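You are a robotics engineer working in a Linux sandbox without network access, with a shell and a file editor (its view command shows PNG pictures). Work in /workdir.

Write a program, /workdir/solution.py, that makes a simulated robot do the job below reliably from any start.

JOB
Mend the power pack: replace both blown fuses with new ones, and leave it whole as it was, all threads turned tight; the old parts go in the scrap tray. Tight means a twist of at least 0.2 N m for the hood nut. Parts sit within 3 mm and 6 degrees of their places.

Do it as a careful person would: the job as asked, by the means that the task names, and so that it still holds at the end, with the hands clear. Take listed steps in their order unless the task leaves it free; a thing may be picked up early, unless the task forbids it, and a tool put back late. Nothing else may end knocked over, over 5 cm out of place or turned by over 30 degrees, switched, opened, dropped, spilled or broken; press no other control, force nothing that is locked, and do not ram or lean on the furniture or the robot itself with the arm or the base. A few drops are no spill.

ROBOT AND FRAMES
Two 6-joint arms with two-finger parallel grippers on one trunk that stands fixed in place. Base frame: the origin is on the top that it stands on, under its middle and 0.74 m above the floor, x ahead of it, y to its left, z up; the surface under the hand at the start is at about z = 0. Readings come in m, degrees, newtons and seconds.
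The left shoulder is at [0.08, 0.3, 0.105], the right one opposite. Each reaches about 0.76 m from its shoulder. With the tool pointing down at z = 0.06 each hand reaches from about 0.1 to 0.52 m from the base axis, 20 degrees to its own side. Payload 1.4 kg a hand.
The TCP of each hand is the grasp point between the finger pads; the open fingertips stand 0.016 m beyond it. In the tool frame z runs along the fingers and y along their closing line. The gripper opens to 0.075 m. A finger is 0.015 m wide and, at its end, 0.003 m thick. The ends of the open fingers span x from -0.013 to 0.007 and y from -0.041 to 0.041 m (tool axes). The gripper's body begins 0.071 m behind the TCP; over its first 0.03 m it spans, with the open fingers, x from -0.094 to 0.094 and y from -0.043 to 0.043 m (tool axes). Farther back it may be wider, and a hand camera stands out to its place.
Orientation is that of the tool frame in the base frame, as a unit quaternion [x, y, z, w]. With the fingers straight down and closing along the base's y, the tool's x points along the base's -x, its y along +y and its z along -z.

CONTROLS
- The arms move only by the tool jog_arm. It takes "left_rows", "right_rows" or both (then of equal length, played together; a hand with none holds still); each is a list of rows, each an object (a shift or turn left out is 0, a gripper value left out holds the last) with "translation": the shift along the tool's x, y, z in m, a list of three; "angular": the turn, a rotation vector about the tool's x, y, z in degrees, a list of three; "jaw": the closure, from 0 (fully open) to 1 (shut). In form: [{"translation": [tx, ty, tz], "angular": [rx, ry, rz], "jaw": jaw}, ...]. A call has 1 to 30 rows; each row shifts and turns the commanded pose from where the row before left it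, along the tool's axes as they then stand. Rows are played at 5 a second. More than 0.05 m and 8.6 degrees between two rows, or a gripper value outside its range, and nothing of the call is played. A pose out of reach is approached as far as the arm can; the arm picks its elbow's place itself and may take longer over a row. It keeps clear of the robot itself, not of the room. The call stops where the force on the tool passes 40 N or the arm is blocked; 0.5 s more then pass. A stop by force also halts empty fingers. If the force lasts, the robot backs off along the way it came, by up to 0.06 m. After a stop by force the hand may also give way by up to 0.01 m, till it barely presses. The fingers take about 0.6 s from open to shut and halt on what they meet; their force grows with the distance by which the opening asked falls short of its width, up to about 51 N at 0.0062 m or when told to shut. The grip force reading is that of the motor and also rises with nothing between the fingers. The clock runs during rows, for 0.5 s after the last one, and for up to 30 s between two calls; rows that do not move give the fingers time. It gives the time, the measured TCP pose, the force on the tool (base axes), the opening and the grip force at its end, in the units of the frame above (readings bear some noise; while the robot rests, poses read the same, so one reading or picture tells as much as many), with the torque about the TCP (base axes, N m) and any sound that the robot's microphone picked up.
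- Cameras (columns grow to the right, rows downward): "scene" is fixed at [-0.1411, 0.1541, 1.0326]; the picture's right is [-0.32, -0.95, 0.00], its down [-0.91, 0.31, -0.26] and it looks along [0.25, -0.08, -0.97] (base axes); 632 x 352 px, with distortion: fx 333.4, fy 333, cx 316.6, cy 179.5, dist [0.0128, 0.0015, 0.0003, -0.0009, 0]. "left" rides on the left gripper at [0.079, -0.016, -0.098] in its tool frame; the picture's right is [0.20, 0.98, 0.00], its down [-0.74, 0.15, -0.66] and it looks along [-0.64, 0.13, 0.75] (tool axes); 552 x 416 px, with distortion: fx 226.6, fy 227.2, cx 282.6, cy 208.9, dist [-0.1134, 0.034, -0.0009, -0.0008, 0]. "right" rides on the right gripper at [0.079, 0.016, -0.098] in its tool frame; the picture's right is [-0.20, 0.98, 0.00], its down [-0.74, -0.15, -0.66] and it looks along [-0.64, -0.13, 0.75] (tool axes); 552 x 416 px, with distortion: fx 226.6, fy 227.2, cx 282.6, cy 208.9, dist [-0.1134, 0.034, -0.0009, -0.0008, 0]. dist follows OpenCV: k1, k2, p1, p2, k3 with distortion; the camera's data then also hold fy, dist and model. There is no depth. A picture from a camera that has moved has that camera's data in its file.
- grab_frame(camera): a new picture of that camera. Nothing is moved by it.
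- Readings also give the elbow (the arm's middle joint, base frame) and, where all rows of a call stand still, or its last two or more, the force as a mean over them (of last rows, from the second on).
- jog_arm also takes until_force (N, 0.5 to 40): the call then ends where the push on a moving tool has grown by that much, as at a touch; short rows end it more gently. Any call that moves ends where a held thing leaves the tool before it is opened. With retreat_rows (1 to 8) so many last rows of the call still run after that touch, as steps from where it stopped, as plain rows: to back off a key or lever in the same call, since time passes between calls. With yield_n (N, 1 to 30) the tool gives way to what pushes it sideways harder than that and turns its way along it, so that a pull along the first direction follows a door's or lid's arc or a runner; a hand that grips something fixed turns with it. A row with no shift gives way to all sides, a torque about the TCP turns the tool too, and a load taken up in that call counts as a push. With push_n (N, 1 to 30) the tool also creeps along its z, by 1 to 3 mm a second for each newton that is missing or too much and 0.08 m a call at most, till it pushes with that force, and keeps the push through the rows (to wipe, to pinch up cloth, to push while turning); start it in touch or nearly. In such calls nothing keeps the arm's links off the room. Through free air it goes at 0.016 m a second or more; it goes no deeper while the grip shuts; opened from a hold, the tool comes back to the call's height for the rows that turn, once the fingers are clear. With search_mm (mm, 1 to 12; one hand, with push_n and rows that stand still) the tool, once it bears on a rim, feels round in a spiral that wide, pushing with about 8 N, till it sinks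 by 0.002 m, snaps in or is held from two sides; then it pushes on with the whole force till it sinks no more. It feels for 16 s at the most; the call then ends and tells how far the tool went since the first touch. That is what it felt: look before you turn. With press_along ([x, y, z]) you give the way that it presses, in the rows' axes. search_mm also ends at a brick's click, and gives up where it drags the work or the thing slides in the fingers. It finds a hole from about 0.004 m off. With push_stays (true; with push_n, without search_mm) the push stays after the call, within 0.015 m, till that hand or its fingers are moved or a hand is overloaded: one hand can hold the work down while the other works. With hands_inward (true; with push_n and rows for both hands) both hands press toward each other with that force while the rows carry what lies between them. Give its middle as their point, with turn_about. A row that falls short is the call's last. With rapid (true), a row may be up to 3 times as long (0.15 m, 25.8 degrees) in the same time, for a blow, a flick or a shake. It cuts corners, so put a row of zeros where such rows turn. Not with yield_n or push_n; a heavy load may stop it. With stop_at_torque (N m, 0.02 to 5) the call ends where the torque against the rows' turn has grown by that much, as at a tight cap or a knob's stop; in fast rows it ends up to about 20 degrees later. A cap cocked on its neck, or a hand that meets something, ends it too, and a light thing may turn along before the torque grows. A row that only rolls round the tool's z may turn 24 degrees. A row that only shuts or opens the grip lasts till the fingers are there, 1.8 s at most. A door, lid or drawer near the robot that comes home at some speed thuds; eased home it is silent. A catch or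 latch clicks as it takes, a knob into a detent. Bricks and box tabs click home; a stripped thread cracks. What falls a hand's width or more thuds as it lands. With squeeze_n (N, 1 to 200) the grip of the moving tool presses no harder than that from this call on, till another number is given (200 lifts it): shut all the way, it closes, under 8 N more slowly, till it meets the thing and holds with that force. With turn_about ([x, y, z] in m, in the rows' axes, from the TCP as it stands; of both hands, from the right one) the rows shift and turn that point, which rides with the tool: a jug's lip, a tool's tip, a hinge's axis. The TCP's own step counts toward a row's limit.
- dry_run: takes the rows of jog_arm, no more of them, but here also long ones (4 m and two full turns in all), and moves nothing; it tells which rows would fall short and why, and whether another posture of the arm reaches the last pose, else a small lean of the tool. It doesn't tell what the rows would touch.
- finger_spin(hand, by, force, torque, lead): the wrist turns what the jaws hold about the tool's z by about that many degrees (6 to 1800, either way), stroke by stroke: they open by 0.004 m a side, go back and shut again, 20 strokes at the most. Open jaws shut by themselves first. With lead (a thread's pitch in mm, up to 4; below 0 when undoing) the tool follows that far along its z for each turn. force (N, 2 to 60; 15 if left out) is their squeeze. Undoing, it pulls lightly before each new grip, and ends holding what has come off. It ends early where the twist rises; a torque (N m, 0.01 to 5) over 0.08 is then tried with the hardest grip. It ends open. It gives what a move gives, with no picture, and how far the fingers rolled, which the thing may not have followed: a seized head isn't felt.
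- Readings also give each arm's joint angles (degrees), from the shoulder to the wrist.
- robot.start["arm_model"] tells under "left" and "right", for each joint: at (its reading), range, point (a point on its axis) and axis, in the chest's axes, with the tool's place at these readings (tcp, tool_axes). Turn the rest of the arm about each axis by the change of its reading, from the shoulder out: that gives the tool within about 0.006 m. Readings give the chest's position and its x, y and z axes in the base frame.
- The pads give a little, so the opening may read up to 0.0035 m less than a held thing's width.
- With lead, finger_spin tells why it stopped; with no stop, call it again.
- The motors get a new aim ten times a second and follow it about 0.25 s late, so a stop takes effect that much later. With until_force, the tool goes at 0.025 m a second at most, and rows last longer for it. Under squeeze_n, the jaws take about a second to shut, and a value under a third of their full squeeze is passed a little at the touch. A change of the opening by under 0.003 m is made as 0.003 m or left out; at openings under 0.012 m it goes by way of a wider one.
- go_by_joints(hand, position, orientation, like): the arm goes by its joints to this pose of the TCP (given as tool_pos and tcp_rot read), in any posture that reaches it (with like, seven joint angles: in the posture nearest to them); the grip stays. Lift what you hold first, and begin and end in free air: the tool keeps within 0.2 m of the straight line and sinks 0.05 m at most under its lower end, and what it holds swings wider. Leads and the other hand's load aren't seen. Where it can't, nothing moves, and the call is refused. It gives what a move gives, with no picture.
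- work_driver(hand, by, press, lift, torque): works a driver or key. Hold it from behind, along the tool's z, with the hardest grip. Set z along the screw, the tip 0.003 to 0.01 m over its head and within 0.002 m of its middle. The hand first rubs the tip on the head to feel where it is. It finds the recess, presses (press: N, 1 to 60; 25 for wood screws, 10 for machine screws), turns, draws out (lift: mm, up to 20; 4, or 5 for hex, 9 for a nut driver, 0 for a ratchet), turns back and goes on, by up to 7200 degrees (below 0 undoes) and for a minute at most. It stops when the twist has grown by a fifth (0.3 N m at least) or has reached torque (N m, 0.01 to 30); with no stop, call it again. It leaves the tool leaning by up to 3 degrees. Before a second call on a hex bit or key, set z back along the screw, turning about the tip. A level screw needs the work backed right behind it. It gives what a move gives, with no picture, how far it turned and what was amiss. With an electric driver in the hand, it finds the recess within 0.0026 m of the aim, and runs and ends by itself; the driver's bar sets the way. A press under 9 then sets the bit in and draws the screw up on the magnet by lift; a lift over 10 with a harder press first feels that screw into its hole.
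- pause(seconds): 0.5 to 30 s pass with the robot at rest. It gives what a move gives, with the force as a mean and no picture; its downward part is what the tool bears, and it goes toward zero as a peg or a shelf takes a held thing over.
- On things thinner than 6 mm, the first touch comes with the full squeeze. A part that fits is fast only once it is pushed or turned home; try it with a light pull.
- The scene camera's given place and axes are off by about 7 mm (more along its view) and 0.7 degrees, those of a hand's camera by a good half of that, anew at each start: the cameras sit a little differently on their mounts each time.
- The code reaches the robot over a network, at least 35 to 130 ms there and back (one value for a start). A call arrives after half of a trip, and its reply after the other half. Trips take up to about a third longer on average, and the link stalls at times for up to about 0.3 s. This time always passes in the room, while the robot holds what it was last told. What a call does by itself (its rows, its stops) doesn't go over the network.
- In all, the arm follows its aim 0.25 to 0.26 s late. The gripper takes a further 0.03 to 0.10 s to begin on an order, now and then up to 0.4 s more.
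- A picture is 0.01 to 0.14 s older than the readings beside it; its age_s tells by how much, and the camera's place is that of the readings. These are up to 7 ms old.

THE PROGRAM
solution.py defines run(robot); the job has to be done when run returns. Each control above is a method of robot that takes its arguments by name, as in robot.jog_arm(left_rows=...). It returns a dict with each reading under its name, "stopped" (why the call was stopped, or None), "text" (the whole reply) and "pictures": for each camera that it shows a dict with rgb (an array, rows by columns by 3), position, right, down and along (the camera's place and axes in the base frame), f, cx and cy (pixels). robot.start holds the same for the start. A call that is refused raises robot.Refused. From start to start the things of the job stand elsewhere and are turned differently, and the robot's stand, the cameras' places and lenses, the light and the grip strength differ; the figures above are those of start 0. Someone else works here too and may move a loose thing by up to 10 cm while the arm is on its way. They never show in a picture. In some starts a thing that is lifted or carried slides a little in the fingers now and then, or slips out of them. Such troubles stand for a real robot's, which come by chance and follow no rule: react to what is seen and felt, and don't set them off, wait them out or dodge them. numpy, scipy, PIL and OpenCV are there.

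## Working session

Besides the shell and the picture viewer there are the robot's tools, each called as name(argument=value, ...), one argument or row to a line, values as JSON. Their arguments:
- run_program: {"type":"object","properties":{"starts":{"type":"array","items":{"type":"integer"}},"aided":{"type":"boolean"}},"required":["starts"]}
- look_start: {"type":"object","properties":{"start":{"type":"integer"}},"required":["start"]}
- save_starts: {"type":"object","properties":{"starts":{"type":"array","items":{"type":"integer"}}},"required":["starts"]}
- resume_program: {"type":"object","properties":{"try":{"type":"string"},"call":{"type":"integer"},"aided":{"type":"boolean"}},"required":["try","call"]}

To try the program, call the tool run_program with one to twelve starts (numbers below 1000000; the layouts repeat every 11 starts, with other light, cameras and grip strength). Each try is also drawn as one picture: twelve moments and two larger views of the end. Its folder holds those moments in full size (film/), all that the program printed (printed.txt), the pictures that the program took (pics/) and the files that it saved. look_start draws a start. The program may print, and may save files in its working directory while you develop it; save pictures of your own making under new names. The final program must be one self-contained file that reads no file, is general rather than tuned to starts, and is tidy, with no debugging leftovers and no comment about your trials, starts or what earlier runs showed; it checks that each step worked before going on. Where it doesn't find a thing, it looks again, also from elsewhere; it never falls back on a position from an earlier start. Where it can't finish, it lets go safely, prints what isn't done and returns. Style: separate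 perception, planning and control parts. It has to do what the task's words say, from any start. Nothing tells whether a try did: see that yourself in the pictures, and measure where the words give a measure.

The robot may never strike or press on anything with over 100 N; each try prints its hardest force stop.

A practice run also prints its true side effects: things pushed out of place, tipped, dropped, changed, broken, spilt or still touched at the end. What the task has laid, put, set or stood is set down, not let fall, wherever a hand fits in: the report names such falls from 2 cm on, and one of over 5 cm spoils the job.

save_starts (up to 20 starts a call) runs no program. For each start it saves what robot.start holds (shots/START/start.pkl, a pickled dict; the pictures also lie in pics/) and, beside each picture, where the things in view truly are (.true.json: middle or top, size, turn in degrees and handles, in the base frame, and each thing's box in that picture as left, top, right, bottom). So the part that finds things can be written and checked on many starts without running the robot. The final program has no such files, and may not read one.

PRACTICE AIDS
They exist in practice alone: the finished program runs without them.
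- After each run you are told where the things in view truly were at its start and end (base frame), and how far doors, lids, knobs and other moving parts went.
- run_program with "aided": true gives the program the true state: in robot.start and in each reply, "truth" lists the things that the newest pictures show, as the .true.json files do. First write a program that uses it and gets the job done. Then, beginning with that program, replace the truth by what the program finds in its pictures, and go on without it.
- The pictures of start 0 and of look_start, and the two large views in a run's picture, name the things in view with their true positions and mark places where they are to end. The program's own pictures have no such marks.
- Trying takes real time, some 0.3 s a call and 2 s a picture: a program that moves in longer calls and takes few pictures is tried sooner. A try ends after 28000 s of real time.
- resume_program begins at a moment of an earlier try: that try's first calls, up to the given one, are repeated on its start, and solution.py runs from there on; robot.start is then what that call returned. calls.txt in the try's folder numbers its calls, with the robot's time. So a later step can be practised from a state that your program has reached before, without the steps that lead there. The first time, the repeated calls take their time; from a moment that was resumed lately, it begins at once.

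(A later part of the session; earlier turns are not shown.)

```bash
cd /workdir/src && cat p5*.py
```

```text
# ======================================================================================
# The job
# ======================================================================================

ATTEMPTS = 8
HOOD_LIFT = 0.063
NUT_SEATS = [frame((*stud[:2], NUT_SEATED)) for stud in STUDS]
FUSE_SEATS = [frame(holder) for holder in HOLDERS]


class Job:
    def __init__(self, robot):
        self.robot = robot
        self.arms = [Arm(robot, side) for side in ("left", "right")]
        self.hood = Thing("hood")
        self.nuts, self.blown, self.new = ([Thing(kind), Thing(kind)] for kind in ("nut", "blown fuse", "new fuse"))
        self.world = World(things=[self.hood, *self.nuts, *self.blown, *self.new])
        self.views = []  # of the first look round
        self.tours = 0

    def steps(self):
        """All that is to be done, as (what, how, with which thing)."""
        def twice(what, how, things):
            return [(what.format(which), how, thing) for which, thing in zip(("first", "second"), things)]

        return [("draw the hands back", self.draw_back),
                ("find the pack", self.find_pack),
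                ("find the tray and the new fuses", self.map_table),
                *twice("take the {} nut off", self.remove_nut, self.nuts),
                ("take the hood off", self.open_pack),
                *twice("put the {} blown fuse in the tray", self.scrap_fuse, self.blown),
                *twice("fit the {} new fuse", self.fit_fuse, self.new),
                ("put the hood back", self.fit_hood),
                *twice("screw the {} nut tight", self.fit_nut, self.nuts)]

    def attempt(self, what, how, *things):
        """Does one step, starting it afresh from wherever things are after a trouble. Returns whether it got done."""
        for failures in range(ATTEMPTS):
            try:
                if failures:
                    self.get_clear()
                how(*things)
                return True
            except (Trouble, self.robot.Refused) as trouble:
                print(f"Trying to {what}: {trouble}.")
        return False

    # ---- moving ----------------------------------------------------------------------

    def arm_of(self, kinematics):
        return next(arm for arm in self.arms if arm.kinematics is kinematics)

    def arm_near(self, pose):
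        return min(self.arms, key=lambda arm: apart(pose, frame(arm.kinematics.base)))

    def withdraw(self, arm):
        home = station(arm.kinematics, *HOME)
        if apart(arm.pose, home) > 0.03 and not arm.go(home, self.world):
            raise Trouble(f"the {arm.side} hand finds no way back")

    def try_to_go(self, arm, goal, opening=None, then=()):
        """Takes one hand to a goal, with the other one out of its way. Returns whether there was a way."""
        if goal is None:
            return False
        self.withdraw(next(other for other in self.arms if other is not arm))
        return arm.go(goal, self.world, opening, then)

    def hover(self, arm, tool, height, opening=None):
        """Takes a hand to above a pose on the pack."""
        if not self.try_to_go(arm, within_reach(arm.kinematics, shifted(tool, height * Z)), opening):
            raise Trouble(f"the {arm.side} hand finds no way to the pack")

    def get_clear(self):
        """Lets go of what is mounted and lifts the hands out of where they were at work."""
        for arm in self.arms:
            arm.stop_pressing()
            if arm.is_shut and arm.held is None:
                arm.release(arm.opening + 0.012)
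            rise = min(HOOD_LIFT, LOOKOUT_HEIGHT + 0.017 * (arm.held is self.hood) - arm.pose[2, 3])
            if rise > 0.01:
                arm.move(within_reach(arm.kinematics, shifted(arm.pose, rise * Z)), step=0.008)

    def draw_back(self):
        for arm in self.arms:
            arm.leave_start()

    def finish(self):
        for arm in self.arms:
            if arm.held is not None:
                self.park(arm)
            self.withdraw(arm)

    def let_go(self):
        """Lowers what is still held onto whatever is under it."""
        for arm in self.arms:
            if arm.held is not None:
                arm.press(shifted(arm.pose, (HEIGHT_AT_REST[arm.held.kind] - arm.held.pose[2, 3] - 0.007) * Z), until_force=6)
                arm.stop_pressing()
                arm.release(arm.opening + 0.012)
                arm.back_off(0.05)

    # ---- looking ---------------------------------------------------------------------

    def find_pack(self):
        """Looks round, finds the pack and measures the joints' offsets on it."""
        shots, sightings = [], []
        aside = (0, 12, -12, 22, -22)[self.tours % 5]
        self.tours += 1
        for arm, (bearing, radius, spin) in itertools.product(self.arms, TOUR):
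            if self.try_to_go(arm, station(arm.kinematics, bearing + aside / 2, radius, spin - aside), FULL_OPENING):
                shots.append((arm, arm.read, arm.look()))
        pack = find_pack([view for _, _, view in shots])
        if pack is None:
            raise Trouble("the pack is not in sight")
        self.note_closed_pack(pack)
        for arm in reversed(self.arms):
            for pose in pack_lookouts(arm.kinematics, pack):
                if self.try_to_go(arm, pose):
                    shots.append((arm, arm.read, arm.look()))
                    hood = find_hood(shots[-1][2], pack, radius=0.05)
                    if hood is not None:
                        sightings.append((arm.kinematics, arm.read, inverse(hood) @ arm.pose))
            if sum(kinematics is arm.kinematics for kinematics, _, _ in sightings) < 2:
                raise Trouble(f"the {arm.side} camera doesn't make out the hood")
        self.note_closed_pack(calibrate_joints(sightings, pack))
        for arm, read, view in shots:
            view.pose = arm.kinematics.true_pose(read) @ arm.mount
        self.views = [view for _, _, view in shots]

    def note_closed_pack(self, pose):
        """Its front is taken to face the robot till it is open. The hood's x points away from the arm that lifts it."""
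        world = self.world
        world.pack = aligned(pose, level((0, 0, 0), -90))
        world.mount(self.hood, inverse(world.pack) @ facing(self.arm_near(pose).kinematics, pose) @ HALF_TURN)
        for nut, seat in zip(self.nuts, NUT_SEATS):
            world.mount(nut, seat)

    def map_table(self):
        world = self.world
        world.table = TableMap([view.behind(world.screens()) for view in self.views])
        world.leaflet = world.table.find_leaflet()
        score, rest = max((find_slab(view.behind(world.screens()), woodenness, REST_HALF, REST_BASE, view.eye, 0.2)
                           for view in self.views), key=lambda found: found[0])
        world.rest = rest if score > 0.72 else None
        if not world.sees_tray(self.views):
            self.search(world.pack, "tray", world.sees_tray)
        for fuse in self.new:
            fuse.pose = world.pack
            if not world.sees(fuse, self.views):
                self.search_for(fuse)

    def search(self, near, what, sees):
        """Looks over the table with both hands' cameras, beginning near a pose, till a view shows what is sought."""
        for kinematics, pose in lookouts([arm.kinematics for arm in self.arms], near):
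            arm = self.arm_of(kinematics)
            if self.try_to_go(arm, pose) and sees([arm.look()]):
                return
        raise Trouble(f"the {what} is nowhere to be seen")

    def search_for(self, thing):
        thing.place = None
        self.search(thing.pose, thing.kind, lambda views: self.world.sees(thing, views))

    def look_at_pack(self, arm):
        """A view, and the pack's pose as this arm has it in this posture. The hand stays where it is."""
        world, known, start = self.world, self.world.pack, arm.pose
        for by in (0, 0.015 * Z, 0.02 * (Z + X), 0.02 * (Z - X)):
            if np.any(by):
                arm.move(within_reach(arm.kinematics, shifted(start, by)))
            view = arm.look()
            pose = world.sight_pack(view)
            if pose is None:
                pose = world.sight_pack(view, far=True)
            if pose is not None:
                break
        else:
            self.get_clear()
            self.search(known, "pack", lambda views: world.sight_pack(views[0], far=True) is not None)
            raise Trouble(f"the {arm.side} camera didn't make out the pack")
        if apart(pose, known) > 0.015:
            raise Trouble("the pack has been moved")
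        if np.any(by):
            arm.move(start)
        return view, pose

    def slide_of_held(self, arm, view):
        """Measures where the held thing is in the fingers. Returns by how much that has changed."""
        thing = arm.held
        if thing.kind == "hood":
            pose = find_hood(view, thing.pose, radius=0.015, turns=4)
        else:
            along_pads = np.abs(arm.hold[0, :3].round())
            pose, share = best_fit(view, thing.kind, thing.pose, (*0.003 * along_pads, 0, 0, 0), along_pads)
            pose = pose if share > 0.35 else None
        if pose is None:
            return np.inf
        slide = np.linalg.norm(pose[:3, 3] - thing.pose[:3, 3])
        arm.carry(thing, inverse(arm.pose) @ pose, arm.is_square)
        return slide

    # ---- picking up and setting down -------------------------------------------------

    def approach(self, thing, arms):
        """Takes a hand to just short of a loose thing, for the best grasp that can be reached."""
        for some in (arms, [arm for arm in self.arms if arm not in arms]):
            for _, _, kinematics, grasp in plan_grasps(self.world, thing, [arm.kinematics for arm in some])[:30]:
                arm, tool = self.arm_of(kinematics), grasp.tool(thing)
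                if self.try_to_go(arm, backed_off(kinematics, tool, 0.05), grasp.opening, then=[tool]):
                    return arm, grasp
        raise Trouble(f"no hand gets at the {thing.kind}")

    def close_in(self, arm, grasp, thing):
        """Comes down on a thing in stages, looking at each. Returns whether it is still where the grasp was planned."""
        planned = thing.pose
        for distance in (0.025, 0.01, None):
            if not self.world.sees(thing, [arm.look()], 0.13):
                thing.place = None
                return False
            if np.linalg.norm(thing.pose[:3, 3] - planned[:3, 3]) > 0.009 or np.linalg.norm(turn_between(planned, thing.pose)) > 15:
                return False
            if distance is not None:
                goal = grasp.tool(thing) @ frame(-distance * Z)
                arm.move(goal, step=0.008)
                arm.settle(goal)
        return True

    def pick_up(self, thing, arms):
        """Picks up a loose thing, with one of these arms if they can. Returns the arm."""
        for _ in range(ATTEMPTS):
            if thing.place is None:
                self.search_for(thing)
            if thing.place == "pack":
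                raise Trouble(f"the {thing.kind} sits on the pack")
            arm, grasp = self.approach(thing, arms)
            if self.close_in(arm, grasp, thing):
                break
            arm.back_off(0.04)
        else:
            raise Trouble(f"the {thing.kind} isn't where it was seen")
        tool = grasp.tool(thing)
        if thing.kind == "hood":
            arm.move(tool)
        else:
            thing.pose = shifted(thing.pose, (arm.touch(tool) - grasp.standoff) * Z)
        self.take_hold(arm, grasp, thing)
        arm.back_off(0.04)
        return arm

    def take_hold(self, arm, grasp, thing):
        arm.grip(NutWork.SQUEEZE if thing.kind == "nut" else 200)
        check_width(arm, grasp.width, thing.kind)
        arm.carry(thing, grasp.hold(thing, arm.pose), grasp.is_square(thing.kind))
        self.slide_of_held(arm, arm.look())

    def set_down(self, arm, places, surface, still_there=lambda: True):
        """Sets the held thing down at the best of these places, unless a last look from above speaks against it."""
        thing, world = arm.held, self.world
        opening = arm.opening + 0.012
        for tool in plan_set_downs(world, arm.kinematics, thing, arm.hold, opening, places)[:30]:
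            if self.try_to_go(arm, backed_off(arm.kinematics, tool, 0.05), then=[tool]):
                break
        else:
            raise Trouble(f"there is no place for the {thing.kind}")
        if not still_there():
            return
        arm.move(shifted(tool, 0.012 * Z))
        if arm.touch(tool) > 0.008:
            raise Trouble(f"something is in the way of the {thing.kind}")
        arm.release(opening, surface)
        thing.pose = levelled(thing.pose, world.surfaces()[surface][0][2, 3] + HEIGHT_AT_REST[thing.kind])
        arm.back_off(0.05)
        if not world.sees(thing, [arm.look()], 0.13):
            self.search_for(thing)

    def park(self, arm, taker=None):
        """Sets the held thing down on the table, within reach of the arm that is to take it from there."""
        self.set_down(arm, table_places(self.world, arm.held, arm.kinematics, (taker or arm).kinematics), "table")

    def fetch(self, thing, arms, square=True):
        """Gets a loose thing into one of these hands, by way of the table if the first grasp won't do. Returns the arm."""
        for _ in range(ATTEMPTS):
            arm = next((arm for arm in self.arms if arm.held is thing), None) or self.pick_up(thing, arms)
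            if arm in arms and (arm.is_square or not square):
                return arm
            self.park(arm, arm if arm in arms else arms[0])
        raise Trouble(f"there is no good grasp of the {thing.kind}")

    def put_aside(self, thing, arm):
        for _ in range(ATTEMPTS):
            if thing.place == "table":
                return
            self.park(self.fetch(thing, [arm], square=False))
        raise Trouble(f"the {thing.kind} doesn't stay on the table")

    # ---- taking the pack apart -------------------------------------------------------

    def remove_nut(self, nut):
        arm = self.arm_near(self.world.pack @ nut.seat)
        if nut.place == "pack":
            self.get_round_nut(arm, nut).undo()
            arm.back_off(0.02)
        self.put_aside(nut, arm)

    def get_round_nut(self, arm, nut):
        """Brings the open fingers down on both sides of a nut on its stud."""
        yaw = arm.kinematics.bearing(nut.pose)
        self.hover(arm, NutWork(arm, nut, nut.pose[:3, 3]).tool(yaw), 0.025, NutWork.OPENING)
        view, pack = self.look_at_pack(arm)
        pose, share = fit_shape(view, "nut", pack @ inverse(self.world.pack) @ nut.pose, ON_THE_LEVEL)
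        if share < 0.4:
            nut.place = None
            raise Trouble("the nut isn't on its stud")
        nut.pose = levelled(pose, nut.pose[2, 3])
        work = NutWork(arm, nut, nut.pose[:3, 3])
        arm.move(work.tool(yaw, 0.002), step=0.008)
        return work

    def remove_hood(self):
        """Ends with a look at the open pack from where the hood is held over it, and returns that."""
        hood, world = self.hood, self.world
        arm = self.arm_near(world.pack)
        if hood.place == "pack":
            self.hover(arm, HOOD_GRASP.tool(hood), 0.03, HOOD_GRASP.opening)
            hood.pose = self.look_at_pack(arm)[1] @ hood.seat
            arm.move(HOOD_GRASP.tool(hood), step=0.008)
            arm.settle(HOOD_GRASP.tool(hood), tolerance=0.001)
            self.take_hold(arm, HOOD_GRASP, hood)
            arm.move(shifted(arm.pose, HOOD_LIFT * Z), step=0.007)
            self.slide_of_held(arm, arm.look())
        self.put_aside(hood, arm)
        self.hover(arm, HOOD_GRASP.tool(Thing("hood", world.pack @ hood.seat)), 0.045, FULL_OPENING)
        return self.look_at_pack(arm)

    def open_pack(self):
        """The clips tell which side is the pack's front."""
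        view, pack = self.remove_hood()
        if clips_seen(view, pack @ HALF_TURN) > clips_seen(view, pack):
            self.world.turn_pack_round()
        for fuse, seat in zip(self.blown, FUSE_SEATS):
            self.world.mount(fuse, seat)

    def scrap_fuse(self, fuse):
        world = self.world
        arm = self.arm_near(world.tray)
        if fuse.place == "pack":
            self.pull_fuse(arm, fuse)
        for _ in range(ATTEMPTS):
            if fuse.place == "tray":
                return
            self.fetch(fuse, [arm], square=False)
            self.set_down(arm, tray_places(world, fuse), "tray", lambda: self.tray_unmoved(arm))
        raise Trouble("the blown fuse doesn't get into the tray")

    def pull_fuse(self, arm, fuse):
        self.hover(arm, ClipWork(arm, fuse.pose).tool(), 0.03, ClipWork.OPENING)
        goal = ClipWork(arm, self.look_at_pack(arm)[1] @ fuse.seat).tool(up=0.013)
        arm.move(goal, step=0.008)
        arm.settle(goal)
        ClipWork(arm, self.look_at_pack(arm)[1] @ fuse.seat).pull(fuse)

    def tray_unmoved(self, arm):
        known = self.world.tray
        if not self.world.sees_tray([arm.look()]):
            self.search(known, "tray", self.world.sees_tray)
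            return False
        return apart(known, self.world.tray) < 0.008 and np.linalg.norm(turn_between(known, self.world.tray)) < 10

    # ---- putting it together again ---------------------------------------------------

    def fit_fuse(self, fuse):
        world = self.world
        if fuse.place != "pack":
            arm = self.fetch(fuse, self.arms)
            fuse.seat = min(world.free_seats(FUSE_SEATS, fuse), key=lambda seat: apart(world.pack @ seat, frame(arm.kinematics.base)))
            self.insert_fuse(arm, fuse)
        else:
            arm = self.arm_near(fuse.pose)
            self.hover(arm, ClipWork(arm, fuse.pose).tool(), 0.03, ClipWork.OPENING)
        view, pack = self.look_at_pack(arm)
        if not shows_new_fuse(view, pack @ fuse.seat):
            fuse.place = None
            raise Trouble("the new fuse isn't in its holder")

    def insert_fuse(self, arm, fuse):
        self.hover(arm, ClipWork(arm, self.world.pack @ fuse.seat).ready(), 0.02)
        for _ in range(3):
            for _ in range(2):
                view, pack = self.look_at_pack(arm)
                if 0.002 < self.slide_of_held(arm, view) < np.inf:
                    arm.is_square = False
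                    raise Trouble("the fuse has slid in the fingers")
                work = ClipWork(arm, pack @ fuse.seat)
                arm.move(work.ready(), step=0.008)
                arm.settle(work.ready())
            if work.push_in():
                arm.release(work.OPENING)
                self.world.mount(fuse, fuse.seat)
                return arm.back_off(0.025)
        arm.is_square = False
        raise Trouble("the fuse doesn't go into its clips")

    def fit_hood(self):
        hood = self.hood
        arm = self.arm_near(self.world.pack)
        seat = self.remove_hood()[1] @ hood.seat
        seat = levelled(seat, seat[2, 3])
        self.fetch(hood, [arm])
        self.hover(arm, seat @ inverse(arm.hold), HOOD_LIFT)
        for radius, angle in [(0, 0)] + [(0.002, angle) for angle in range(0, 360, 60)]:
            for height in (HOOD_LIFT, 0.017)[radius > 0:]:
                if self.slide_of_held(arm, arm.look()) == np.inf:
                    raise Trouble("the hood can't be made out in the fingers")
                tool = shifted(seat, radius * heading(angle)) @ inverse(arm.hold)
                arm.move(shifted(tool, height * Z), step=0.007)
                arm.settle(shifted(tool, height * Z))
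            arm.press(shifted(tool, -0.004 * Z))
            if arm.pose[2, 3] < tool[2, 3] + 0.003:
                break
        else:
            raise Trouble("the hood doesn't go over the studs")
        arm.stop_pressing()
        arm.release(HOOD_GRASP.opening)
        self.world.mount(hood, hood.seat)
        arm.back_off(0.04)
        seen = self.look_at_pack(arm)[1]
        if seen[2, 3] - seat[2, 3] > 0.003 or tilt_of(seen) > 3:
            raise Trouble("the hood doesn't sit flat")

    def fit_nut(self, nut):
        arm = self.arm_near(self.world.pack @ nut.seat)
        if nut.place == "pack":
            work = self.get_round_nut(arm, nut)
            work.regrip(work.high, work.SQUEEZE)
        else:
            work = self.set_on_stud(arm, nut)
        if not work.do_up():
            work.undo()
            raise Trouble("the nut jammed short of its seat")
        arm.back_off(0.025)

    def set_on_stud(self, arm, nut):
        world = self.world
        self.fetch(nut, [arm])
        seat = min(world.free_seats(NUT_SEATS, nut), key=lambda seat: apart(seat, nut.seat))
        on_stud = levelled(world.pack @ seat, NUT_FREE)
        tool = level(on_stud[:3, 3], arm.kinematics.bearing(on_stud) + 180 + 30) @ inverse(arm.hold)
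        self.hover(arm, tool, 0.03)
        view, pack = self.look_at_pack(arm)
        if self.slide_of_held(arm, view) > 0.0012:
            arm.is_square = False
            raise Trouble("the nut has slid in the fingers")
        stud = levelled(seat, STUD_TOP)
        tip, share = fit_shape(view, "stud", pack @ stud, (0.0015, 0.0015, 0, 0, 0, 0), reaches=(3, 2, 1.5))
        stud = inverse(pack) @ tip if share > 0.4 else stud
        arm.move(shifted(tool, 0.012 * Z), step=0.008)
        tip = self.look_at_pack(arm)[1] @ stud
        work = NutWork(arm, nut, tip[:3, 3] + (NUT_FREE - STUD_TOP) * Z)
        work.start_thread()
        return work


def run(robot):
    job = Job(robot)
    steps = job.steps()
    while steps and job.attempt(*steps[0]):
        steps.pop(0)
    if not job.attempt("get the hands clear", job.finish):
        job.attempt("let go", job.let_go)
    print("Not done: " + "; ".join(step[0] for step in steps) if steps else "The power pack is mended.")
```

```bash
cd /workdir/src && sed -n 1,330p p2*.py
```

```text
# ======================================================================================
# Perception: from pictures to poses
# ======================================================================================

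def stated_camera_pose(picture):
    axes = np.stack([picture["right"], picture["down"], picture["along"]], 1)
    return frame(picture["position"], Rotation.from_matrix(axes).as_matrix())


@functools.cache
def pixel_rays(shape, lens, distortion):
    """The line of sight of each pixel in the camera's frame, as three rows."""
    pixels = np.indices(shape, np.float32)[::-1].reshape(2, -1).T
    ideal = cv2.undistortPoints(pixels[:, None].copy(), np.reshape(lens, (3, 3)), np.array(distortion))[:, 0]
    return np.vstack([ideal.T, np.ones(len(ideal), np.float32)])


class View:
    """A picture and the pose of its camera. `blocked` marks where something known hides the view."""

    def __init__(self, picture, pose, tint=1.0):
        self.rgb = np.minimum(picture["rgb"] / tint, 255).astype(np.float32)
        self.pose = pose
        self.lens = np.array([[picture["f"], 0, picture["cx"]], [0, picture["fy"], picture["cy"]], [0, 0, 1]])
        self.distortion = np.asarray(picture["dist"], float)
        self.blocked = np.zeros(self.rgb.shape[:2], np.uint8)

    @property
    def eye(self):
        return self.pose[:3, 3]

    def block(self, parts):
        rays = pixel_rays(self.blocked.shape, tuple(self.lens.ravel()), tuple(self.distortion))
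        for corners in parts:
            faces = ConvexHull(np.vstack([np.zeros(3), apply(inverse(self.pose), corners)])).equations
            through_eye = faces[np.abs(faces[:, 3]) < 1e-9, :3].astype(np.float32)
            self.blocked |= (through_eye @ rays < 0).all(0).reshape(self.blocked.shape)
        self.blocked = cv2.dilate(self.blocked, np.ones((3, 3), np.uint8))

    def behind(self, parts):
        """A copy of the view that has these convex parts blocked as well."""
        view = copy.copy(self)
        view.blocked = self.blocked.copy()
        view.block(parts)
        return view

    def project(self, points):
        seen = (points - self.eye) @ self.pose[:3, :3]
        x, y = (np.clip(seen[..., i] / np.maximum(seen[..., 2], 1e-4), -4, 4) for i in (0, 1))
        k1, k2, p1, p2, k3 = self.distortion
        r2 = x * x + y * y
        gain = 1 + r2 * (k1 + r2 * (k2 + r2 * k3))
        bent = np.stack([x * gain + 2 * p1 * x * y + p2 * (r2 + 2 * x * x),
                         y * gain + p1 * (r2 + 2 * y * y) + 2 * p2 * x * y], -1)
        return bent * np.diag(self.lens)[:2] + self.lens[:2, 2]

    def at_height(self, point, height):
        """Where the line of sight through a point is at this height."""
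        return self.eye + (point - self.eye) * (height - self.eye[2]) / (point[2] - self.eye[2])

    def sees(self, pixels):
        return sample(self.blocked, pixels, outside=1) == 0

    def smooth(self, sigma=0.5):
        return cv2.GaussianBlur(self.rgb, (0, 0), sigma)


def sample(image, pixels, outside=np.nan):
    return map_coordinates(image, [pixels[..., 1], pixels[..., 0]], order=1, cval=outside, output=float)


class Plan:
    """A level grid of cells over a rectangle, on which views are laid out as seen from above."""

    def __init__(self, low, high, height, step):
        self.step = step
        xs, ys = (np.arange(a, b + step / 2, step) for a, b in zip(low[:2], high[:2]))
        self.points = np.stack([*np.meshgrid(xs, ys), np.full((len(ys), len(xs)), height)], -1)

    @classmethod
    def around(cls, point, radius, step):
        return cls(point - radius, point + radius, point[2], step)

    def lay_out(self, view):
        """The view's colour at each cell, and whether the cell is seen at all."""
        pixels = view.project(self.points).astype(np.float32)
        rgb = cv2.remap(view.rgb, pixels, None, cv2.INTER_LINEAR, borderMode=cv2.BORDER_REPLICATE)
        hidden = cv2.remap(view.blocked, pixels, None, cv2.INTER_NEAREST, borderValue=1)
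        return rgb, hidden == 0

    def match(self, evidence, inside, arounds, radius, yaws=(0,), scales=(1.0,)):
        """Places for a shape, the best first: where the evidence inside it exceeds that in each area around it.

        `inside` and the `arounds` tell for points (x, y) of the shape's frame whether they count.
        Yields the score, the pose and the scale."""
        reach = int(radius / self.step)
        across, along = np.mgrid[-reach:reach + 1, -reach:reach + 1][::-1] * self.step
        evidence = evidence.astype(np.float32)
        variants = list(itertools.product(yaws, scales))
        best, chosen = np.full(evidence.shape, -np.inf, np.float32), np.zeros(evidence.shape, int)
        for index, (yaw, scale) in enumerate(variants):
            cos, sin, _ = heading(yaw) / scale
            x, y = across * cos + along * sin, along * cos - across * sin
            inner = inside(x, y)
            kernels = (inner / inner.sum() - outer / outer.sum() for outer in (around(x, y) & ~inner for around in arounds))
            scores = np.min([cv2.filter2D(evidence, -1, kernel.astype(np.float32), borderType=cv2.BORDER_CONSTANT)
                             for kernel in kernels], 0)
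            chosen[scores > best] = index
            best = np.maximum(best, scores)
        while True:
            cell = np.unravel_index(best.argmax(), best.shape)
            yaw, scale = variants[chosen[cell]]
            yield best[cell], level(self.points[cell], yaw), scale
            cv2.circle(best, (int(cell[1]), int(cell[0])), reach // 2, -1e9, -1)


def rectangle(half_x, half_y, at_x=0.0, at_y=0.0):
    return lambda x, y: (np.abs(x - at_x) < half_x) & (np.abs(y - at_y) < half_y)


def ring(inner, outer):
    return lambda x, y: (np.hypot(x, y) >= inner) & (np.hypot(x, y) < outer)


def ramp(values, low, high):
    return np.clip((values - low) / (high - low), 0, 1)


# ---- fitting a model's edges to a picture --------------------------------------------

def edge(start, end, count, darker):
    """Samples of a straight edge: each a point, the edge's direction and the way to its darker side."""
    start, end = np.asarray(start, float), np.asarray(end, float)
    return np.array([[start + (end - start) * (i + 0.5) / count, unit(end - start), darker] for i in range(count)])


def project_edges(view, edges, pose):
    """The edge samples in the picture, with normals that point to the darker side."""
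    pixels = view.project(apply(pose, edges[:, 0]))
    along, darker = (view.project(apply(pose, edges[:, 0] + 1e-4 * edges[:, i])) - pixels for i in (1, 2))
    normals = unit(along)[:, ::-1] * [-1, 1]
    return pixels, normals * np.sign((darker * normals).sum(1))[:, None]


def trace(image, pixels, normals, reach):
    """Where a grey image falls, or a colour image changes, most steeply along each normal, and by how much a pixel."""
    offsets = np.arange(-reach - 1, reach + 1.01, 0.25)
    lines = pixels[:, None] + offsets[None, :, None] * normals[:, None]
    values = np.array([sample(channel, lines) for channel in np.atleast_3d(image).transpose(2, 0, 1)])
    falls, offsets = np.nan_to_num(values[..., :-4] - values[..., 4:]), offsets[2:-2]
    falls = falls[0] if image.ndim == 2 else np.linalg.norm(falls, axis=0)
    rows, peak = np.arange(len(pixels)), falls[:, 1:-1].argmax(1) + 1
    height = falls[rows, peak]
    near = np.clip(peak[:, None] + np.arange(-4, 5), 0, len(offsets) - 1)
    weights = np.maximum(falls[rows[:, None], near] - 0.4 * height[:, None], 0)
    shift = (weights * offsets[near]).sum(1) / np.maximum(weights.sum(1), 1e-9)
    is_peak = (height >= falls[rows, peak - 1]) & (height >= falls[rows, peak + 1])
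    return pixels + normals * shift[:, None], height * is_peak


def fit_edges(view, image, edges, guess, freedom, reaches, contrast, pivot=None, keep=None):
    """The pose near the guess at which the model's edges lie on the image's.

    `freedom` is how far the guess may be off along and about its own axes, turning about the pivot.
    Returns the pose and, for each edge sample, how many pixels from its place it was found."""
    centre = guess if pivot is None else frame(pivot, guess[:3, :3])
    freedom = np.asarray(freedom, float)

    def posed(change):
        return centre @ frame(*(lambda c: (c[:3], turn(c[3:])))(change * freedom)) @ inverse(centre) @ guess

    change = np.zeros(6)
    for reach in reaches:
        pixels, normals = project_edges(view, edges, posed(change))
        found, strength = trace(image, pixels, normals, reach)
        used = (strength > contrast) & view.sees(found)
        if keep is not None:
            used &= keep(found, normals)

        def misses(trial):
            return ((view.project(apply(posed(trial), edges[:, 0])) - found) * normals).sum(1)

        change = least_squares(lambda trial: np.append(misses(trial)[used], 0.3 * trial), change,
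                               loss="cauchy", f_scale=0.15 * reach + 0.1, max_nfev=20).x
    return posed(change), np.where(used, np.abs(misses(change)), np.inf)


def hues(rgb):
    """Two channels that shade doesn't change, and the brightness."""
    red, green, blue = np.log(np.moveaxis(rgb, -1, 0) + 10)
    return np.stack([(red - blue) / 2, green - (red + blue) / 2, 0.3 * green], -1)


def edge_image(view, kind):
    """The channels in which a thing's outline shows best."""
    rgb = view.smooth()
    if kind == "nut":
        return (rgb[..., :1] - rgb[..., 2:]) / 200
    return rgb / 200 if kind == "blown fuse" else hues(rgb)  # a blown fuse's dark sides mirror the ground's hue


def outline(view, corners, pose):
    """Edge samples around a convex shape, as the view sees it at this pose."""
    pixels = view.project(apply(pose, corners))
    hull = cv2.convexHull(pixels.astype(np.float32), returnPoints=False).ravel()
    return np.concatenate([edge(corners[a], corners[b], 1 + int(np.linalg.norm(pixels[a] - pixels[b]) / 2), corners.mean(0) - corners[a])
                           for a, b in zip(hull, np.roll(hull, 1))])


def fit_shape(view, kind, guess, freedom, reaches=(4, 3, 2, 1.5)):
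    """The pose at which a thing fills its outline, and the share of the visible outline that bears it out."""
    edges = np.concatenate([outline(view, corners, guess) for corners in SHAPES[kind]])
    pose, misses = fit_edges(view, edge_image(view, kind), edges, guess, freedom, reaches, 0.025)
    visible = view.sees(view.project(apply(pose, edges[:, 0])))
    return pose, (misses < 0.8).sum() / max(visible.sum(), 0.5 * len(edges))


def best_fit(view, kind, guess, freedom, along=X, spread=(0, 0.003, -0.003, 0.006, -0.006)):
    """The best of the fits that begin at several points along one of the thing's axes."""
    return max((fit_shape(view, kind, guess @ frame(by * along), freedom) for by in spread), key=lambda fit: fit[1])


# ---- the hand's own camera -----------------------------------------------------------

def finger_edges(opening, camera_y):
    """The fingers' outline as the hand's camera sees it."""
    lines = [((5.8, 0.5, 15.6), (6.4, 1.8, 15.6), 2, -Z), ((6.5, 3.3, 12.7), (6.4, 6.8, -6.8), 8, -Y),
             ((6.6, 10.8, -19.4), (6.4, 22.5, -47.1), 14, -Y), ((-9.6, -0.2, 10), (-48.7, 2.3, -32.5), 14, Y)]
    edges = []
    for side in (1, -1):
        mirror, jaw = np.array([1, side, 1]), side * (opening / 2 + 0.0004) * Y
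        inner_face_shows = side * camera_y - opening / 2 < -0.012
        edges += [edge(mirror * start / 1e3 + jaw, mirror * end / 1e3 + jaw, count, mirror * darker)
                  for start, end, count, darker in lines[:4 if inner_face_shows else 3]]
    return np.concatenate(edges)


def calibrate_mount(picture, opening, stated):
    """The camera's pose in the tool frame, from where the fingers are in its picture."""
    view = View(picture, stated)
    image = view.smooth(0.6).max(2)
    edges = finger_edges(opening, stated[1, 3])
    _, normals = project_edges(view, edges, np.eye(4))
    shifts = lattice((-0.009, -0.009, -0.018), (0.009, 0.009, 0.018), (0.001, 0.001, 0.002)) @ stated[:3, :3].T
    pixels = view.project(edges[None, :, 0] + shifts[:, None])
    outside, inside = (np.log(sample(image, pixels + side * 2.5 * normals, 0) + 40) for side in (-1, 1))
    guess = frame(shifts[np.clip(outside - inside, -0.3, 0.3).mean(1).argmax()])
    fingers, _ = fit_edges(view, image, edges, guess, [0.003] * 3 + [0.15] * 3, (4, 2, 2), 4, pivot=view.eye)
    return inverse(fingers) @ stated


def camera_tint(picture, opening, mount):
    """The camera's colour cast, from how the grey hand looks in its picture."""
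    view = View(picture, mount)
    view.block(hand_parts(opening))
    hand = view.rgb[cv2.erode(view.blocked, np.ones((15, 15), np.uint8)) > 0]
    low, high = np.percentile(hand.sum(1), (20, 85))
    grey = hand[(hand.sum(1) > low) & (hand.sum(1) < high)].mean(0)
    return grey / grey.max()


# ---- the pack ------------------------------------------------------------------------

def slot_edges():
    near, far = SLOT_SPAN
    edges = []
    for x, side in itertools.product((np.arange(SLOTS) - SLOTS // 2) * SLOT_PITCH, (1, -1)):
        for flank in (1, -1):
            at = x + flank * SLOT_WIDTH / 2
            edges.append(edge((at, side * (near + 0.002), HOOD_TOP), (at, side * (far - 0.002), HOOD_TOP), 5, -flank * X))
        for y, inward in ((side * near, side * Y), (side * far, -side * Y)):
            edges.append(edge((x - 0.001, y, HOOD_TOP), (x + 0.001, y, HOOD_TOP), 1, inward))
    return np.concatenate(edges)


def on_slots(x, y):
    in_row = (np.abs(x) < SLOTS * SLOT_PITCH / 2) & (np.abs(np.abs(y) - np.mean(SLOT_SPAN)) < np.ptp(SLOT_SPAN) / 2)
    return in_row & (np.abs((x + SLOT_PITCH / 2) % SLOT_PITCH - SLOT_PITCH / 2) < 0.0015)


def find_hood(view, guess, radius=0.03, turns=8):
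    """The hood's pose by its two rows of slots, within this far and this many degrees of the guess."""
    plan = Plan.around(apply(guess, HOOD_TOP * Z), radius + 0.075, 0.0007)
    rgb, seen = plan.lay_out(view)
    blue = rgb[..., 2]
    filled = cv2.morphologyEx(blue, cv2.MORPH_CLOSE, cv2.getStructuringElement(cv2.MORPH_ELLIPSE, (9, 9)))
    grooves = np.clip((filled - blue) / (filled + 10), 0, 0.3) * seen
    yaws = yaw_of(guess) + np.arange(-turns, turns + 0.1, 2)
    _, top, scale = next(plan.match(grooves, on_slots, [rectangle(0.06, 0.056)], 0.09, yaws, np.arange(0.88, 1.13, 0.02)))
    top[:3, 3] = view.eye + (top[:3, 3] - view.eye) / scale
    image, edges = np.log(view.smooth()[..., 2] + 10), slot_edges()
    pose, misses = fit_edges(view, image, edges, top @ frame(-HOOD_TOP * Z), [0.02] * 3 + [5] * 3,
                             (3, 3, 3, 2, 2, 1.5, 1.5), 0.08, pivot=top[:3, 3])
    visible = view.sees(view.project(apply(pose, edges[:, 0])))
    return pose if (misses < 0.5).sum() > max(70, 0.55 * visible.sum()) else None


def greenness(rgb):
    return (rgb[..., 1] - np.maximum(rgb[..., 0], rgb[..., 2])) / (rgb[..., 1] + 10)


def boardness(rgb):
    return ramp(greenness(rgb), 0.1, 0.25)


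def rim_edges():
    """Where the open pack's green board meets its pale rim."""
    a, b = BOARD_HALF
    return np.concatenate([edge((0.003 - a, side * b, DECK), (a - 0.003, side * b, DECK), 50, -side * Y) for side in (1, -1)]
                          + [edge((side * a, 0.003 - b, DECK), (side * a, b - 0.003, DECK), 34, -side * X) for side in (1, -1)])


def clip_edges():
    """The tops of the four brass clips, each a U that opens toward the middle of its holder."""
    lines = [((22.7, 0.8), (22.7, 7.5), 4, X), ((19.5, 0), (19.5, 4.5), 3, -X), ((12, 8.3), (21.7, 8.3), 5, Y),
             ((12, 5.5), (18.5, 5.5), 4, -Y), ((11, 6.2), (11, 7.6), 1, -X)]
    mirrors = [np.array([x, y, 1]) for x in (1, -1) for y in (1, -1)]
    return np.concatenate([edge(*(holder + mirror * (*point, 1.5) / 1e3 for point in (start, end)), count, mirror * darker)
                           for holder in HOLDERS for mirror in mirrors for start, end, count, darker in lines])


def find_board(view, guess):
    """The open pack's pose by the rim of its board and by its clips."""
    rgb, rim = view.smooth(), rim_edges()
    green, brass = greenness(rgb), brassiness(rgb)
    edges = np.concatenate([rim, clip_edges()])
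    on_rim, along_pack = np.arange(len(edges)) < len(rim), np.abs(edges[:, 1, 0]) > 0.5

    def has_its_colour(pixels, normals):
        return np.where(on_rim, sample(green, pixels + 3.5 * normals, 0) > 0.12, sample(brass, pixels - 1.5 * normals, 0) > 0.3)
```

```bash
cd /workdir/src && sed -n 331,660p p2*.py
```

```text
    pose, misses = fit_edges(view, 2 * rgb[..., 0] - rgb[..., 2], edges, guess, [0.003] * 3 + [0.6] * 3, (11, 7, 5, 3, 2, 2), 12,
                             pivot=view.eye, keep=has_its_colour)
    return pose if (misses[along_pack] < 0.6).sum() >= 25 and (misses[~along_pack] < 0.6).sum() >= 12 else None


def calibrate_joints(sightings, pack):
    """Sets the arms' joint offsets so that all sightings agree on one level pack; returns its pose.

    A sighting is an arm's kinematics, its tool's pose as read and the tool's true pose in the pack's frame."""
    arms = list(dict.fromkeys(kinematics for kinematics, _, _ in sightings))
    usual = np.tile([1.0, 1.0, 1.0, 2.0, 2.0, 2.0], len(arms))

    def misses(unknowns):
        placed = level((*unknowns[:2], 0), unknowns[2])
        for kinematics, offsets in zip(arms, unknowns[3:].reshape(-1, 6)):
            kinematics.offsets = offsets
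        errors = [unknowns[3:] / usual]
        for kinematics, read, on_pack in sightings:
            believed, seen = kinematics.true_pose(read), placed @ on_pack
            errors += [(believed[:3, 3] - seen[:3, 3]) / 0.001, turn_between(seen, believed) / 0.35]
        return np.concatenate(errors)

    start = np.concatenate([pack[:2, 3], [yaw_of(pack)], np.zeros(len(usual))])
    best = least_squares(misses, start, x_scale=[0.01, 0.01, 1, *usual], loss="soft_l1").x
    misses(best)
    return level((*best[:2], 0), best[2])


# ---- the table -----------------------------------------------------------------------

def brassiness(rgb):
    red, green, blue = np.moveaxis(rgb, -1, 0) + 10
    return ramp((green - blue) / green, 0.3, 0.45) * (red > 0.95 * green) * (red < 1.7 * green)


def redness(rgb):
    red, green, blue = np.moveaxis(rgb, -1, 0) + 10
    return ramp((red - green) / red, 0.1, 0.3) * ramp(blue / green, 0.72, 0.82)


def woodenness(rgb):
    red, green, blue = np.moveaxis(rgb, -1, 0) + 10
    return ramp((red - green) / red, 0.05, 0.12) * ramp((green - blue) / green, 0.12, 0.2)


def blueness(rgb):
    red, _, blue = np.moveaxis(rgb, -1, 0) + 10
    return ramp((blue - red) / blue, 0.1, 0.25)


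def tableness(rgb):
    """How much a colour is that of the blue mat or of the green table top."""
    red, green, blue = np.moveaxis(rgb, -1, 0) + 10
    return np.maximum(blueness(rgb), ramp(1 - (red + blue) / (2 * green), 0.04, 0.1))


class TableMap:
    """The table as seen from above: for each cell the median colour of all views that show it."""

    def __init__(self, views):
        self.plan = Plan((-0.2, -0.6), (0.5, 0.6), 0.0, 0.003)
        layers = np.ma.array([np.ma.array(rgb, mask=np.dstack([~seen] * 3)) for rgb, seen in map(self.plan.lay_out, views)])
        self.rgb = np.ma.median(layers, axis=0).filled(0)
        bare = cv2.medianBlur((tableness(self.rgb) > 0.5).astype(np.uint8), 9)
        self.bare_within = cv2.distanceTransform(np.pad(bare, 1), cv2.DIST_L2, 5)[1:-1, 1:-1] * self.plan.step

    def bare_around(self, points):
        """How far the table is bare around each point."""
        return sample(self.bare_within, (points - self.plan.points[0, 0])[..., :2] / self.plan.step, outside=0)

    def find_leaflet(self):
        """By the white margin along its foot."""
        white = (1 - tableness(self.rgb)) * ramp(self.rgb.min(2), 70, 120) - tableness(self.rgb)
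        half = LEAFLET_WIDTH / 2
        score, pose, _ = next(self.plan.match(
            white, rectangle(half, 0.006, 0, 0.006), [lambda x, y: rectangle(half + 0.02, 0.016, 0, -0.004)(x, y)], 0.24, range(-150, -29, 2)))
        return pose if score > 0.8 else None


def find_slab(view, evidence, half, height, near, radius, blur=0.0):
    """The score and the pose (on the table) of the best rectangle of this colour and size in a view."""
    plan = Plan.around(np.append(near[:2], height), radius + half.max(), 0.002)
    rgb, seen = plan.lay_out(view)

    def border(x, y):
        return rectangle(*half + blur + 0.01)(x, y) & ~rectangle(*half + blur)(x, y)

    score, pose, _ = next(plan.match((2 * evidence(rgb) - 1) * seen, rectangle(*half), [border], 0.115, range(0, 180, 3)))
    return score / 2, shifted(pose, -height * Z)


def find_tray(view):
    """The certainty and the pose of the scrap tray."""
    score, guess = find_slab(view, redness, TRAY_HALF, TRAY_RIM * 0.7, view.eye, 0.22, blur=0.005)
    pose, share = fit_shape(view, "tray", guess, ON_THE_LEVEL, reaches=(12, 8, 5, 3, 2)) if score > 0.4 else (guess, 0.0)
    return score * (1 + share) / 2, pose


# ---- small things --------------------------------------------------------------------

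ON_THE_LEVEL = (0.004, 0.004, 0, 0, 0, 10)  # how a thing is free to move in a fit
SURE = 0.42  # the certainty from which a sighting of a nut or a fuse counts


def greyness(rgb):
    return 1 - ramp(np.ptp(rgb, axis=-1) / (rgb.max(-1) + 25), 0.15, 0.3)


def spot_nuts(view, centre, radius):
    """Likely nuts at the centre's height, as (score, pose)."""
    plan = Plan.around(centre, radius + NUT_RADIUS, 0.0015)
    rgb, seen = plan.lay_out(view)
    places = plan.match(brassiness(rgb) * seen, ring(0.005, NUT_RADIUS), [ring(0.018, 0.026)], 0.04)
    return [place[:2] for place in itertools.takewhile(lambda place: place[0] > 0.4, places)]


def spot_fuses(view, centre, radius, new):
    """Likely fuses at the centre's height, as (score, pose). A new one is paler than its ground, a blown one darker."""
    plan = Plan.around(centre, radius + FUSE_LENGTH / 2, 0.0015)
    rgb, seen = plan.lay_out(view)
    ground = cv2.medianBlur(rgb.astype(np.uint8), 31).astype(np.float32)
    stands_out = ramp(np.linalg.norm(hues(rgb) - hues(ground), axis=-1), 0.05, 0.17)
    if new:
        stands_out *= greyness(rgb)
        shade = ramp((rgb.min(-1) + 10) / (ground.min(-1) + 10), 1.1, 1.4)
    else:
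        shade = ramp((ground.max(-1) + 10) / (rgb.max(-1) + 10), 1.0, 1.4)
    flanks = [rectangle(0.016, 0.002, 0, side * 0.0095) for side in (1, -1)]
    ends = [rectangle(0.003, 0.005, side * 0.027) for side in (1, -1)]
    evidence = np.where(seen, stands_out * (1 + 2 * shade) / 3, 0.2)
    places = plan.match(evidence, rectangle(0.019, 0.004), flanks + ends, 0.036, range(0, 180, 10))
    return [place[:2] for place in itertools.takewhile(lambda place: place[0] > 0.3, places)]


def find_small(view, kind, centre, radius):
    """The nuts or fuses that lie at the centre's height, as (certainty, pose)."""
    spotted = spot_nuts(view, centre, radius) if kind == "nut" else spot_fuses(view, centre, radius, kind == "new fuse")
    fits = [(score, *(fit_shape if kind == "nut" or score < SURE else best_fit)(view, kind, pose, ON_THE_LEVEL)) for score, pose in spotted[:6]]
    return [(score * share, pose) for score, pose, share in fits]


def find_pack(views):
    """The closed pack, by a pair of nuts with the hood's slots between them."""
    nuts = [(score, pose[:3, 3], view) for view in views for score, pose in spot_nuts(view, np.append(view.eye[:2], STUD_TOP), 0.3)]
    span = np.linalg.norm(STUDS[1] - STUDS[0])
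    pairs = [(a, b) for a, b in itertools.combinations(nuts, 2) if abs(np.linalg.norm(b[1] - a[1]) - span) < 0.025]
    pairs.sort(key=lambda pair: -pair[0][0] - pair[1][0] - (pair[0][2] is pair[1][2]))
    for (_, a, view), (_, b, _) in pairs[:12]:
        hood = find_hood(view, level((*(a + b)[:2] / 2, 0), np.degrees(np.arctan2(b[1] - a[1], b[0] - a[0]))))
        if hood is not None:
            return levelled(hood)
    return None


def clips_seen(view, pack):
    """How much brass there is where the open pack has its fuse clips."""
    clips = [holder + side * 0.015 * X + lattice((-0.005, -0.008, 0), (0.005, 0.008, 0), 0.001) for holder in HOLDERS for side in (1, -1)]
    return sample(brassiness(view.rgb), view.project(apply(pack, np.vstack(clips))), 0).mean()


def shows_new_fuse(view, pose):
    """Whether the white body of a new fuse is at this pose."""
    body, ground = (view.project(apply(pose, lattice((-0.007, y - 0.001, z), (0.007, y + 0.001, z), 0.001)))
                    for y, z in ((0, 0), (0.02, DECK - pose[2, 3])))
    return np.median(sample(view.rgb.min(2), body, 0)) > 1.5 * np.median(sample(view.rgb.min(2), ground, 255))


# ---- what is where -------------------------------------------------------------------


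@dataclass(eq=False)
class Thing:
    kind: str  # "nut", "hood", "blown fuse" or "new fuse"
    pose: np.ndarray = field(default_factory=frame)
    place: str = None  # "pack" (mounted), "hand" or the surface that it lies on; None while that isn't known
    seat: np.ndarray = field(default_factory=frame)  # where it is mounted, in the pack's frame


@dataclass
class World:
    """What is known of the table. The fixtures are poses, or None while they haven't been seen."""
    pack: np.ndarray = None
    tray: np.ndarray = None
    rest: np.ndarray = None
    leaflet: np.ndarray = None  # at the middle of its front foot, with y toward its back
    table: TableMap = None
    things: list = field(default_factory=list)

    def all(self, kind):
        return [thing for thing in self.things if thing.kind == kind]

    @property
    def hood(self):
        return self.all("hood")[0]

    def obstacles(self, without=(), floor=0.0):
        """All that a hand working on a surface at this height has to keep off."""
        found = [block(frame((0.06, y, 0)), (0.04, 0.104), -0.01, 0.008) for y in (0.3, -0.3)]  # the arms' foot plates
        if self.pack is not None:
            found += [block(self.pack, PACK_HALF, 0, DECK), box(self.pack, (-0.064, 0.018, 0), (0.08, 0.052, 0.084))]
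            found += [block(self.pack @ frame(stud), (0.004, 0.004), -0.06, 0) for stud in STUDS]
            found += [block(self.pack @ frame(holder), (0.022, 0.008), -0.02, 0.002) for holder in HOLDERS]
        if self.tray is not None:
            for axis, side in itertools.product((0, 1), (1, -1)):
                wall = TRAY_HALF.copy()
                wall[axis] = 0.003
                found.append(block(self.tray @ frame(np.eye(3)[axis] * side * (TRAY_HALF[axis] - 0.003)), wall, 0, TRAY_RIM))
        if self.rest is not None:
            found += [block(self.rest @ frame(cradle), (0.003, 0.01), 0, REST_TOP) for cradle in CRADLES]
            if floor < REST_BASE / 2:
                found.append(block(self.rest, REST_HALF, 0, REST_BASE))
        if self.leaflet is not None:
            board = self.leaflet @ frame(rotation=turn(-LEAFLET_LEAN * X))
            found.append(box(board, (-LEAFLET_WIDTH / 2, 0, 0), (LEAFLET_WIDTH / 2, 0.2, LEAFLET_LENGTH)))
        return found + [part for thing in self.things if thing.place and thing not in without for part in boxes_of(thing)]

    def screens(self, height=0.0):
        """The corners of all that is tall enough to hide things lying at this height."""
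        ball = unit(lattice((-1, -1, -1), (1, 1, 1), 1))
        rods = [np.vstack([start + radius * ball, end + radius * ball]) for start, end, radius in TRUNK]
        small = self.all("nut") + self.all("new fuse") + self.all("blown fuse")
        return rods + [corners for corners in map(corners_of, self.obstacles(small)) if corners[:, 2].max() > height + 0.03]

    def surfaces(self):
        """Where a loose thing can lie, as {name: (pose, half size)}, the highest first."""
        hood = self.hood
        tops = {"hood": (hood.pose if hood.place in ("pack", "table") else None, HOOD_TOP, PACK_HALF),
                "board": (self.pack if hood.place != "pack" else None, DECK, PACK_HALF),
                "rest": (self.rest, REST_BASE, REST_HALF), "tray": (self.tray, TRAY_FLOOR, TRAY_HALF),
                "table": (np.eye(4), 0.0, np.array([0.6, 0.7]))}
        return {name: (shifted(pose, height * Z), half) for name, (pose, height, half) in tops.items() if pose is not None}

    def locate(self, view, kind, near, radius):
        """The nuts or fuses that a view shows within this radius of a pose, as (certainty, pose, surface)."""
        surfaces = {name: (shifted(top, HEIGHT_AT_REST[kind] * Z), half) for name, (top, half) in self.surfaces().items()}

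        def surface_hit(point):
            return next((name for name, (top, half) in surfaces.items()
                         if (np.abs(apply(inverse(top), view.at_height(point, top[2, 3]))[:2]) < half).all()), None)

        found = []
        for name, (top, half) in surfaces.items():
            size = np.linalg.norm(half)
            if apart(top, near) < radius + size:
                centre, reach = (top, size) if size < radius else (levelled(near, top[2, 3]), radius)
                seen = find_small(view.behind(self.screens(top[2, 3] - HEIGHT_AT_REST[kind])), kind, centre[:3, 3], reach)
                found += [(certainty, pose, name) for certainty, pose in seen
                          if surface_hit(pose[:3, 3]) == name and apart(pose, near) < radius]
        return found

    def sees(self, thing, views, radius=None):
        """Notes where these views show a loose thing, if they do: anywhere, or within a radius of where it was."""
        if thing.kind == "hood":
            return self.sees_loose_hood(views[0])
        others = [other.pose for other in self.all(thing.kind) if other is not thing and other.place]
        found = []
        for view in views:
            for certainty, pose, surface in self.locate(view, thing.kind, thing.pose if radius else view.pose, radius or 0.28):
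                expected = thing.place is not None and apart(pose, thing.pose) < 0.006
                if certainty + 0.15 * expected > SURE and all(apart(frame(view.at_height(pose[:3, 3], other[2, 3])), other) > 0.014 for other in others):
                    found.append((certainty + 0.3 * expected, pose, surface))
        if not found:
            return False
        _, pose, thing.place = max(found, key=lambda entry: entry[0])
        thing.pose = level(pose[:3, 3], yaw_of(thing.pose)) if thing.kind == "nut" else aligned(pose, thing.pose)
        for stud in STUDS if thing.kind == "nut" else ():
            if thing.place in ("hood", "board") and apart(pose, self.pack @ frame(stud)) < 0.01:
                thing.pose, thing.place = levelled(self.pack @ frame(stud), NUT_FREE), "pack"
        return True

    def sees_loose_hood(self, view):
        guess = levelled(self.hood.pose, HEIGHT_AT_REST["hood"])
        pose = find_hood(view, guess)
        if pose is None:
            pose = find_hood(view, guess, radius=0.16, turns=46)
        if pose is not None:
            self.hood.pose, self.hood.place = levelled(pose, guess[2, 3]), "table"
        return pose is not None

    def sees_tray(self, views):
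        """Notes where these views show the tray, if they do. What lies in it has moved with it."""
        certainty, tray = max((find_tray(view.behind(self.screens())) for view in views), key=lambda found: found[0])
        if certainty < 0.5:
            return False
        if self.tray is not None:
            tray = aligned(tray, self.tray)
            self.move_things(("tray",), tray @ inverse(self.tray))
        self.tray = tray
        return True

    def sight_pack(self, view, far=False):
        """The pack's pose in this view, by its hood or its board, or None. It is sought near where it was, or farther off."""
        view = view.behind([corners_of(boxes_of(thing)[0]) for thing in self.things if thing.place == "hand"])
        if self.hood.place == "pack":
            pose = find_hood(view, self.pack, *((0.14, 46) if far else (0.02, 4)))
        else:
            _, guess = find_slab(view, boardness, BOARD_HALF, DECK, self.pack[:3, 3], 0.12) if far else (None, self.pack)
            pose = find_board(view, aligned(guess, self.pack))
        if pose is not None:
            self.move_things(("pack", "board"), levelled(pose) @ inverse(self.pack))
            self.pack = levelled(pose)
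        return pose

    def move_things(self, places, motion):
        for thing in self.things:
            if thing.place in places:
                thing.pose = motion @ thing.pose

    def mount(self, thing, seat):
        thing.seat, thing.pose, thing.place = seat, self.pack @ seat, "pack"

    def turn_pack_round(self):
        """The pack's front is where its back was taken to be."""
        self.pack = self.pack @ HALF_TURN
        for thing in self.things:
            thing.seat = HALF_TURN @ thing.seat

    def free_seats(self, seats, but):
        """Those of these places on the pack that no other thing is mounted in."""
        taken = [thing.pose for thing in self.things if thing.place == "pack" and thing not in (but, self.hood)]
        return [seat for seat in seats if all(apart(self.pack @ seat, pose) > 0.02 for pose in taken)]
```

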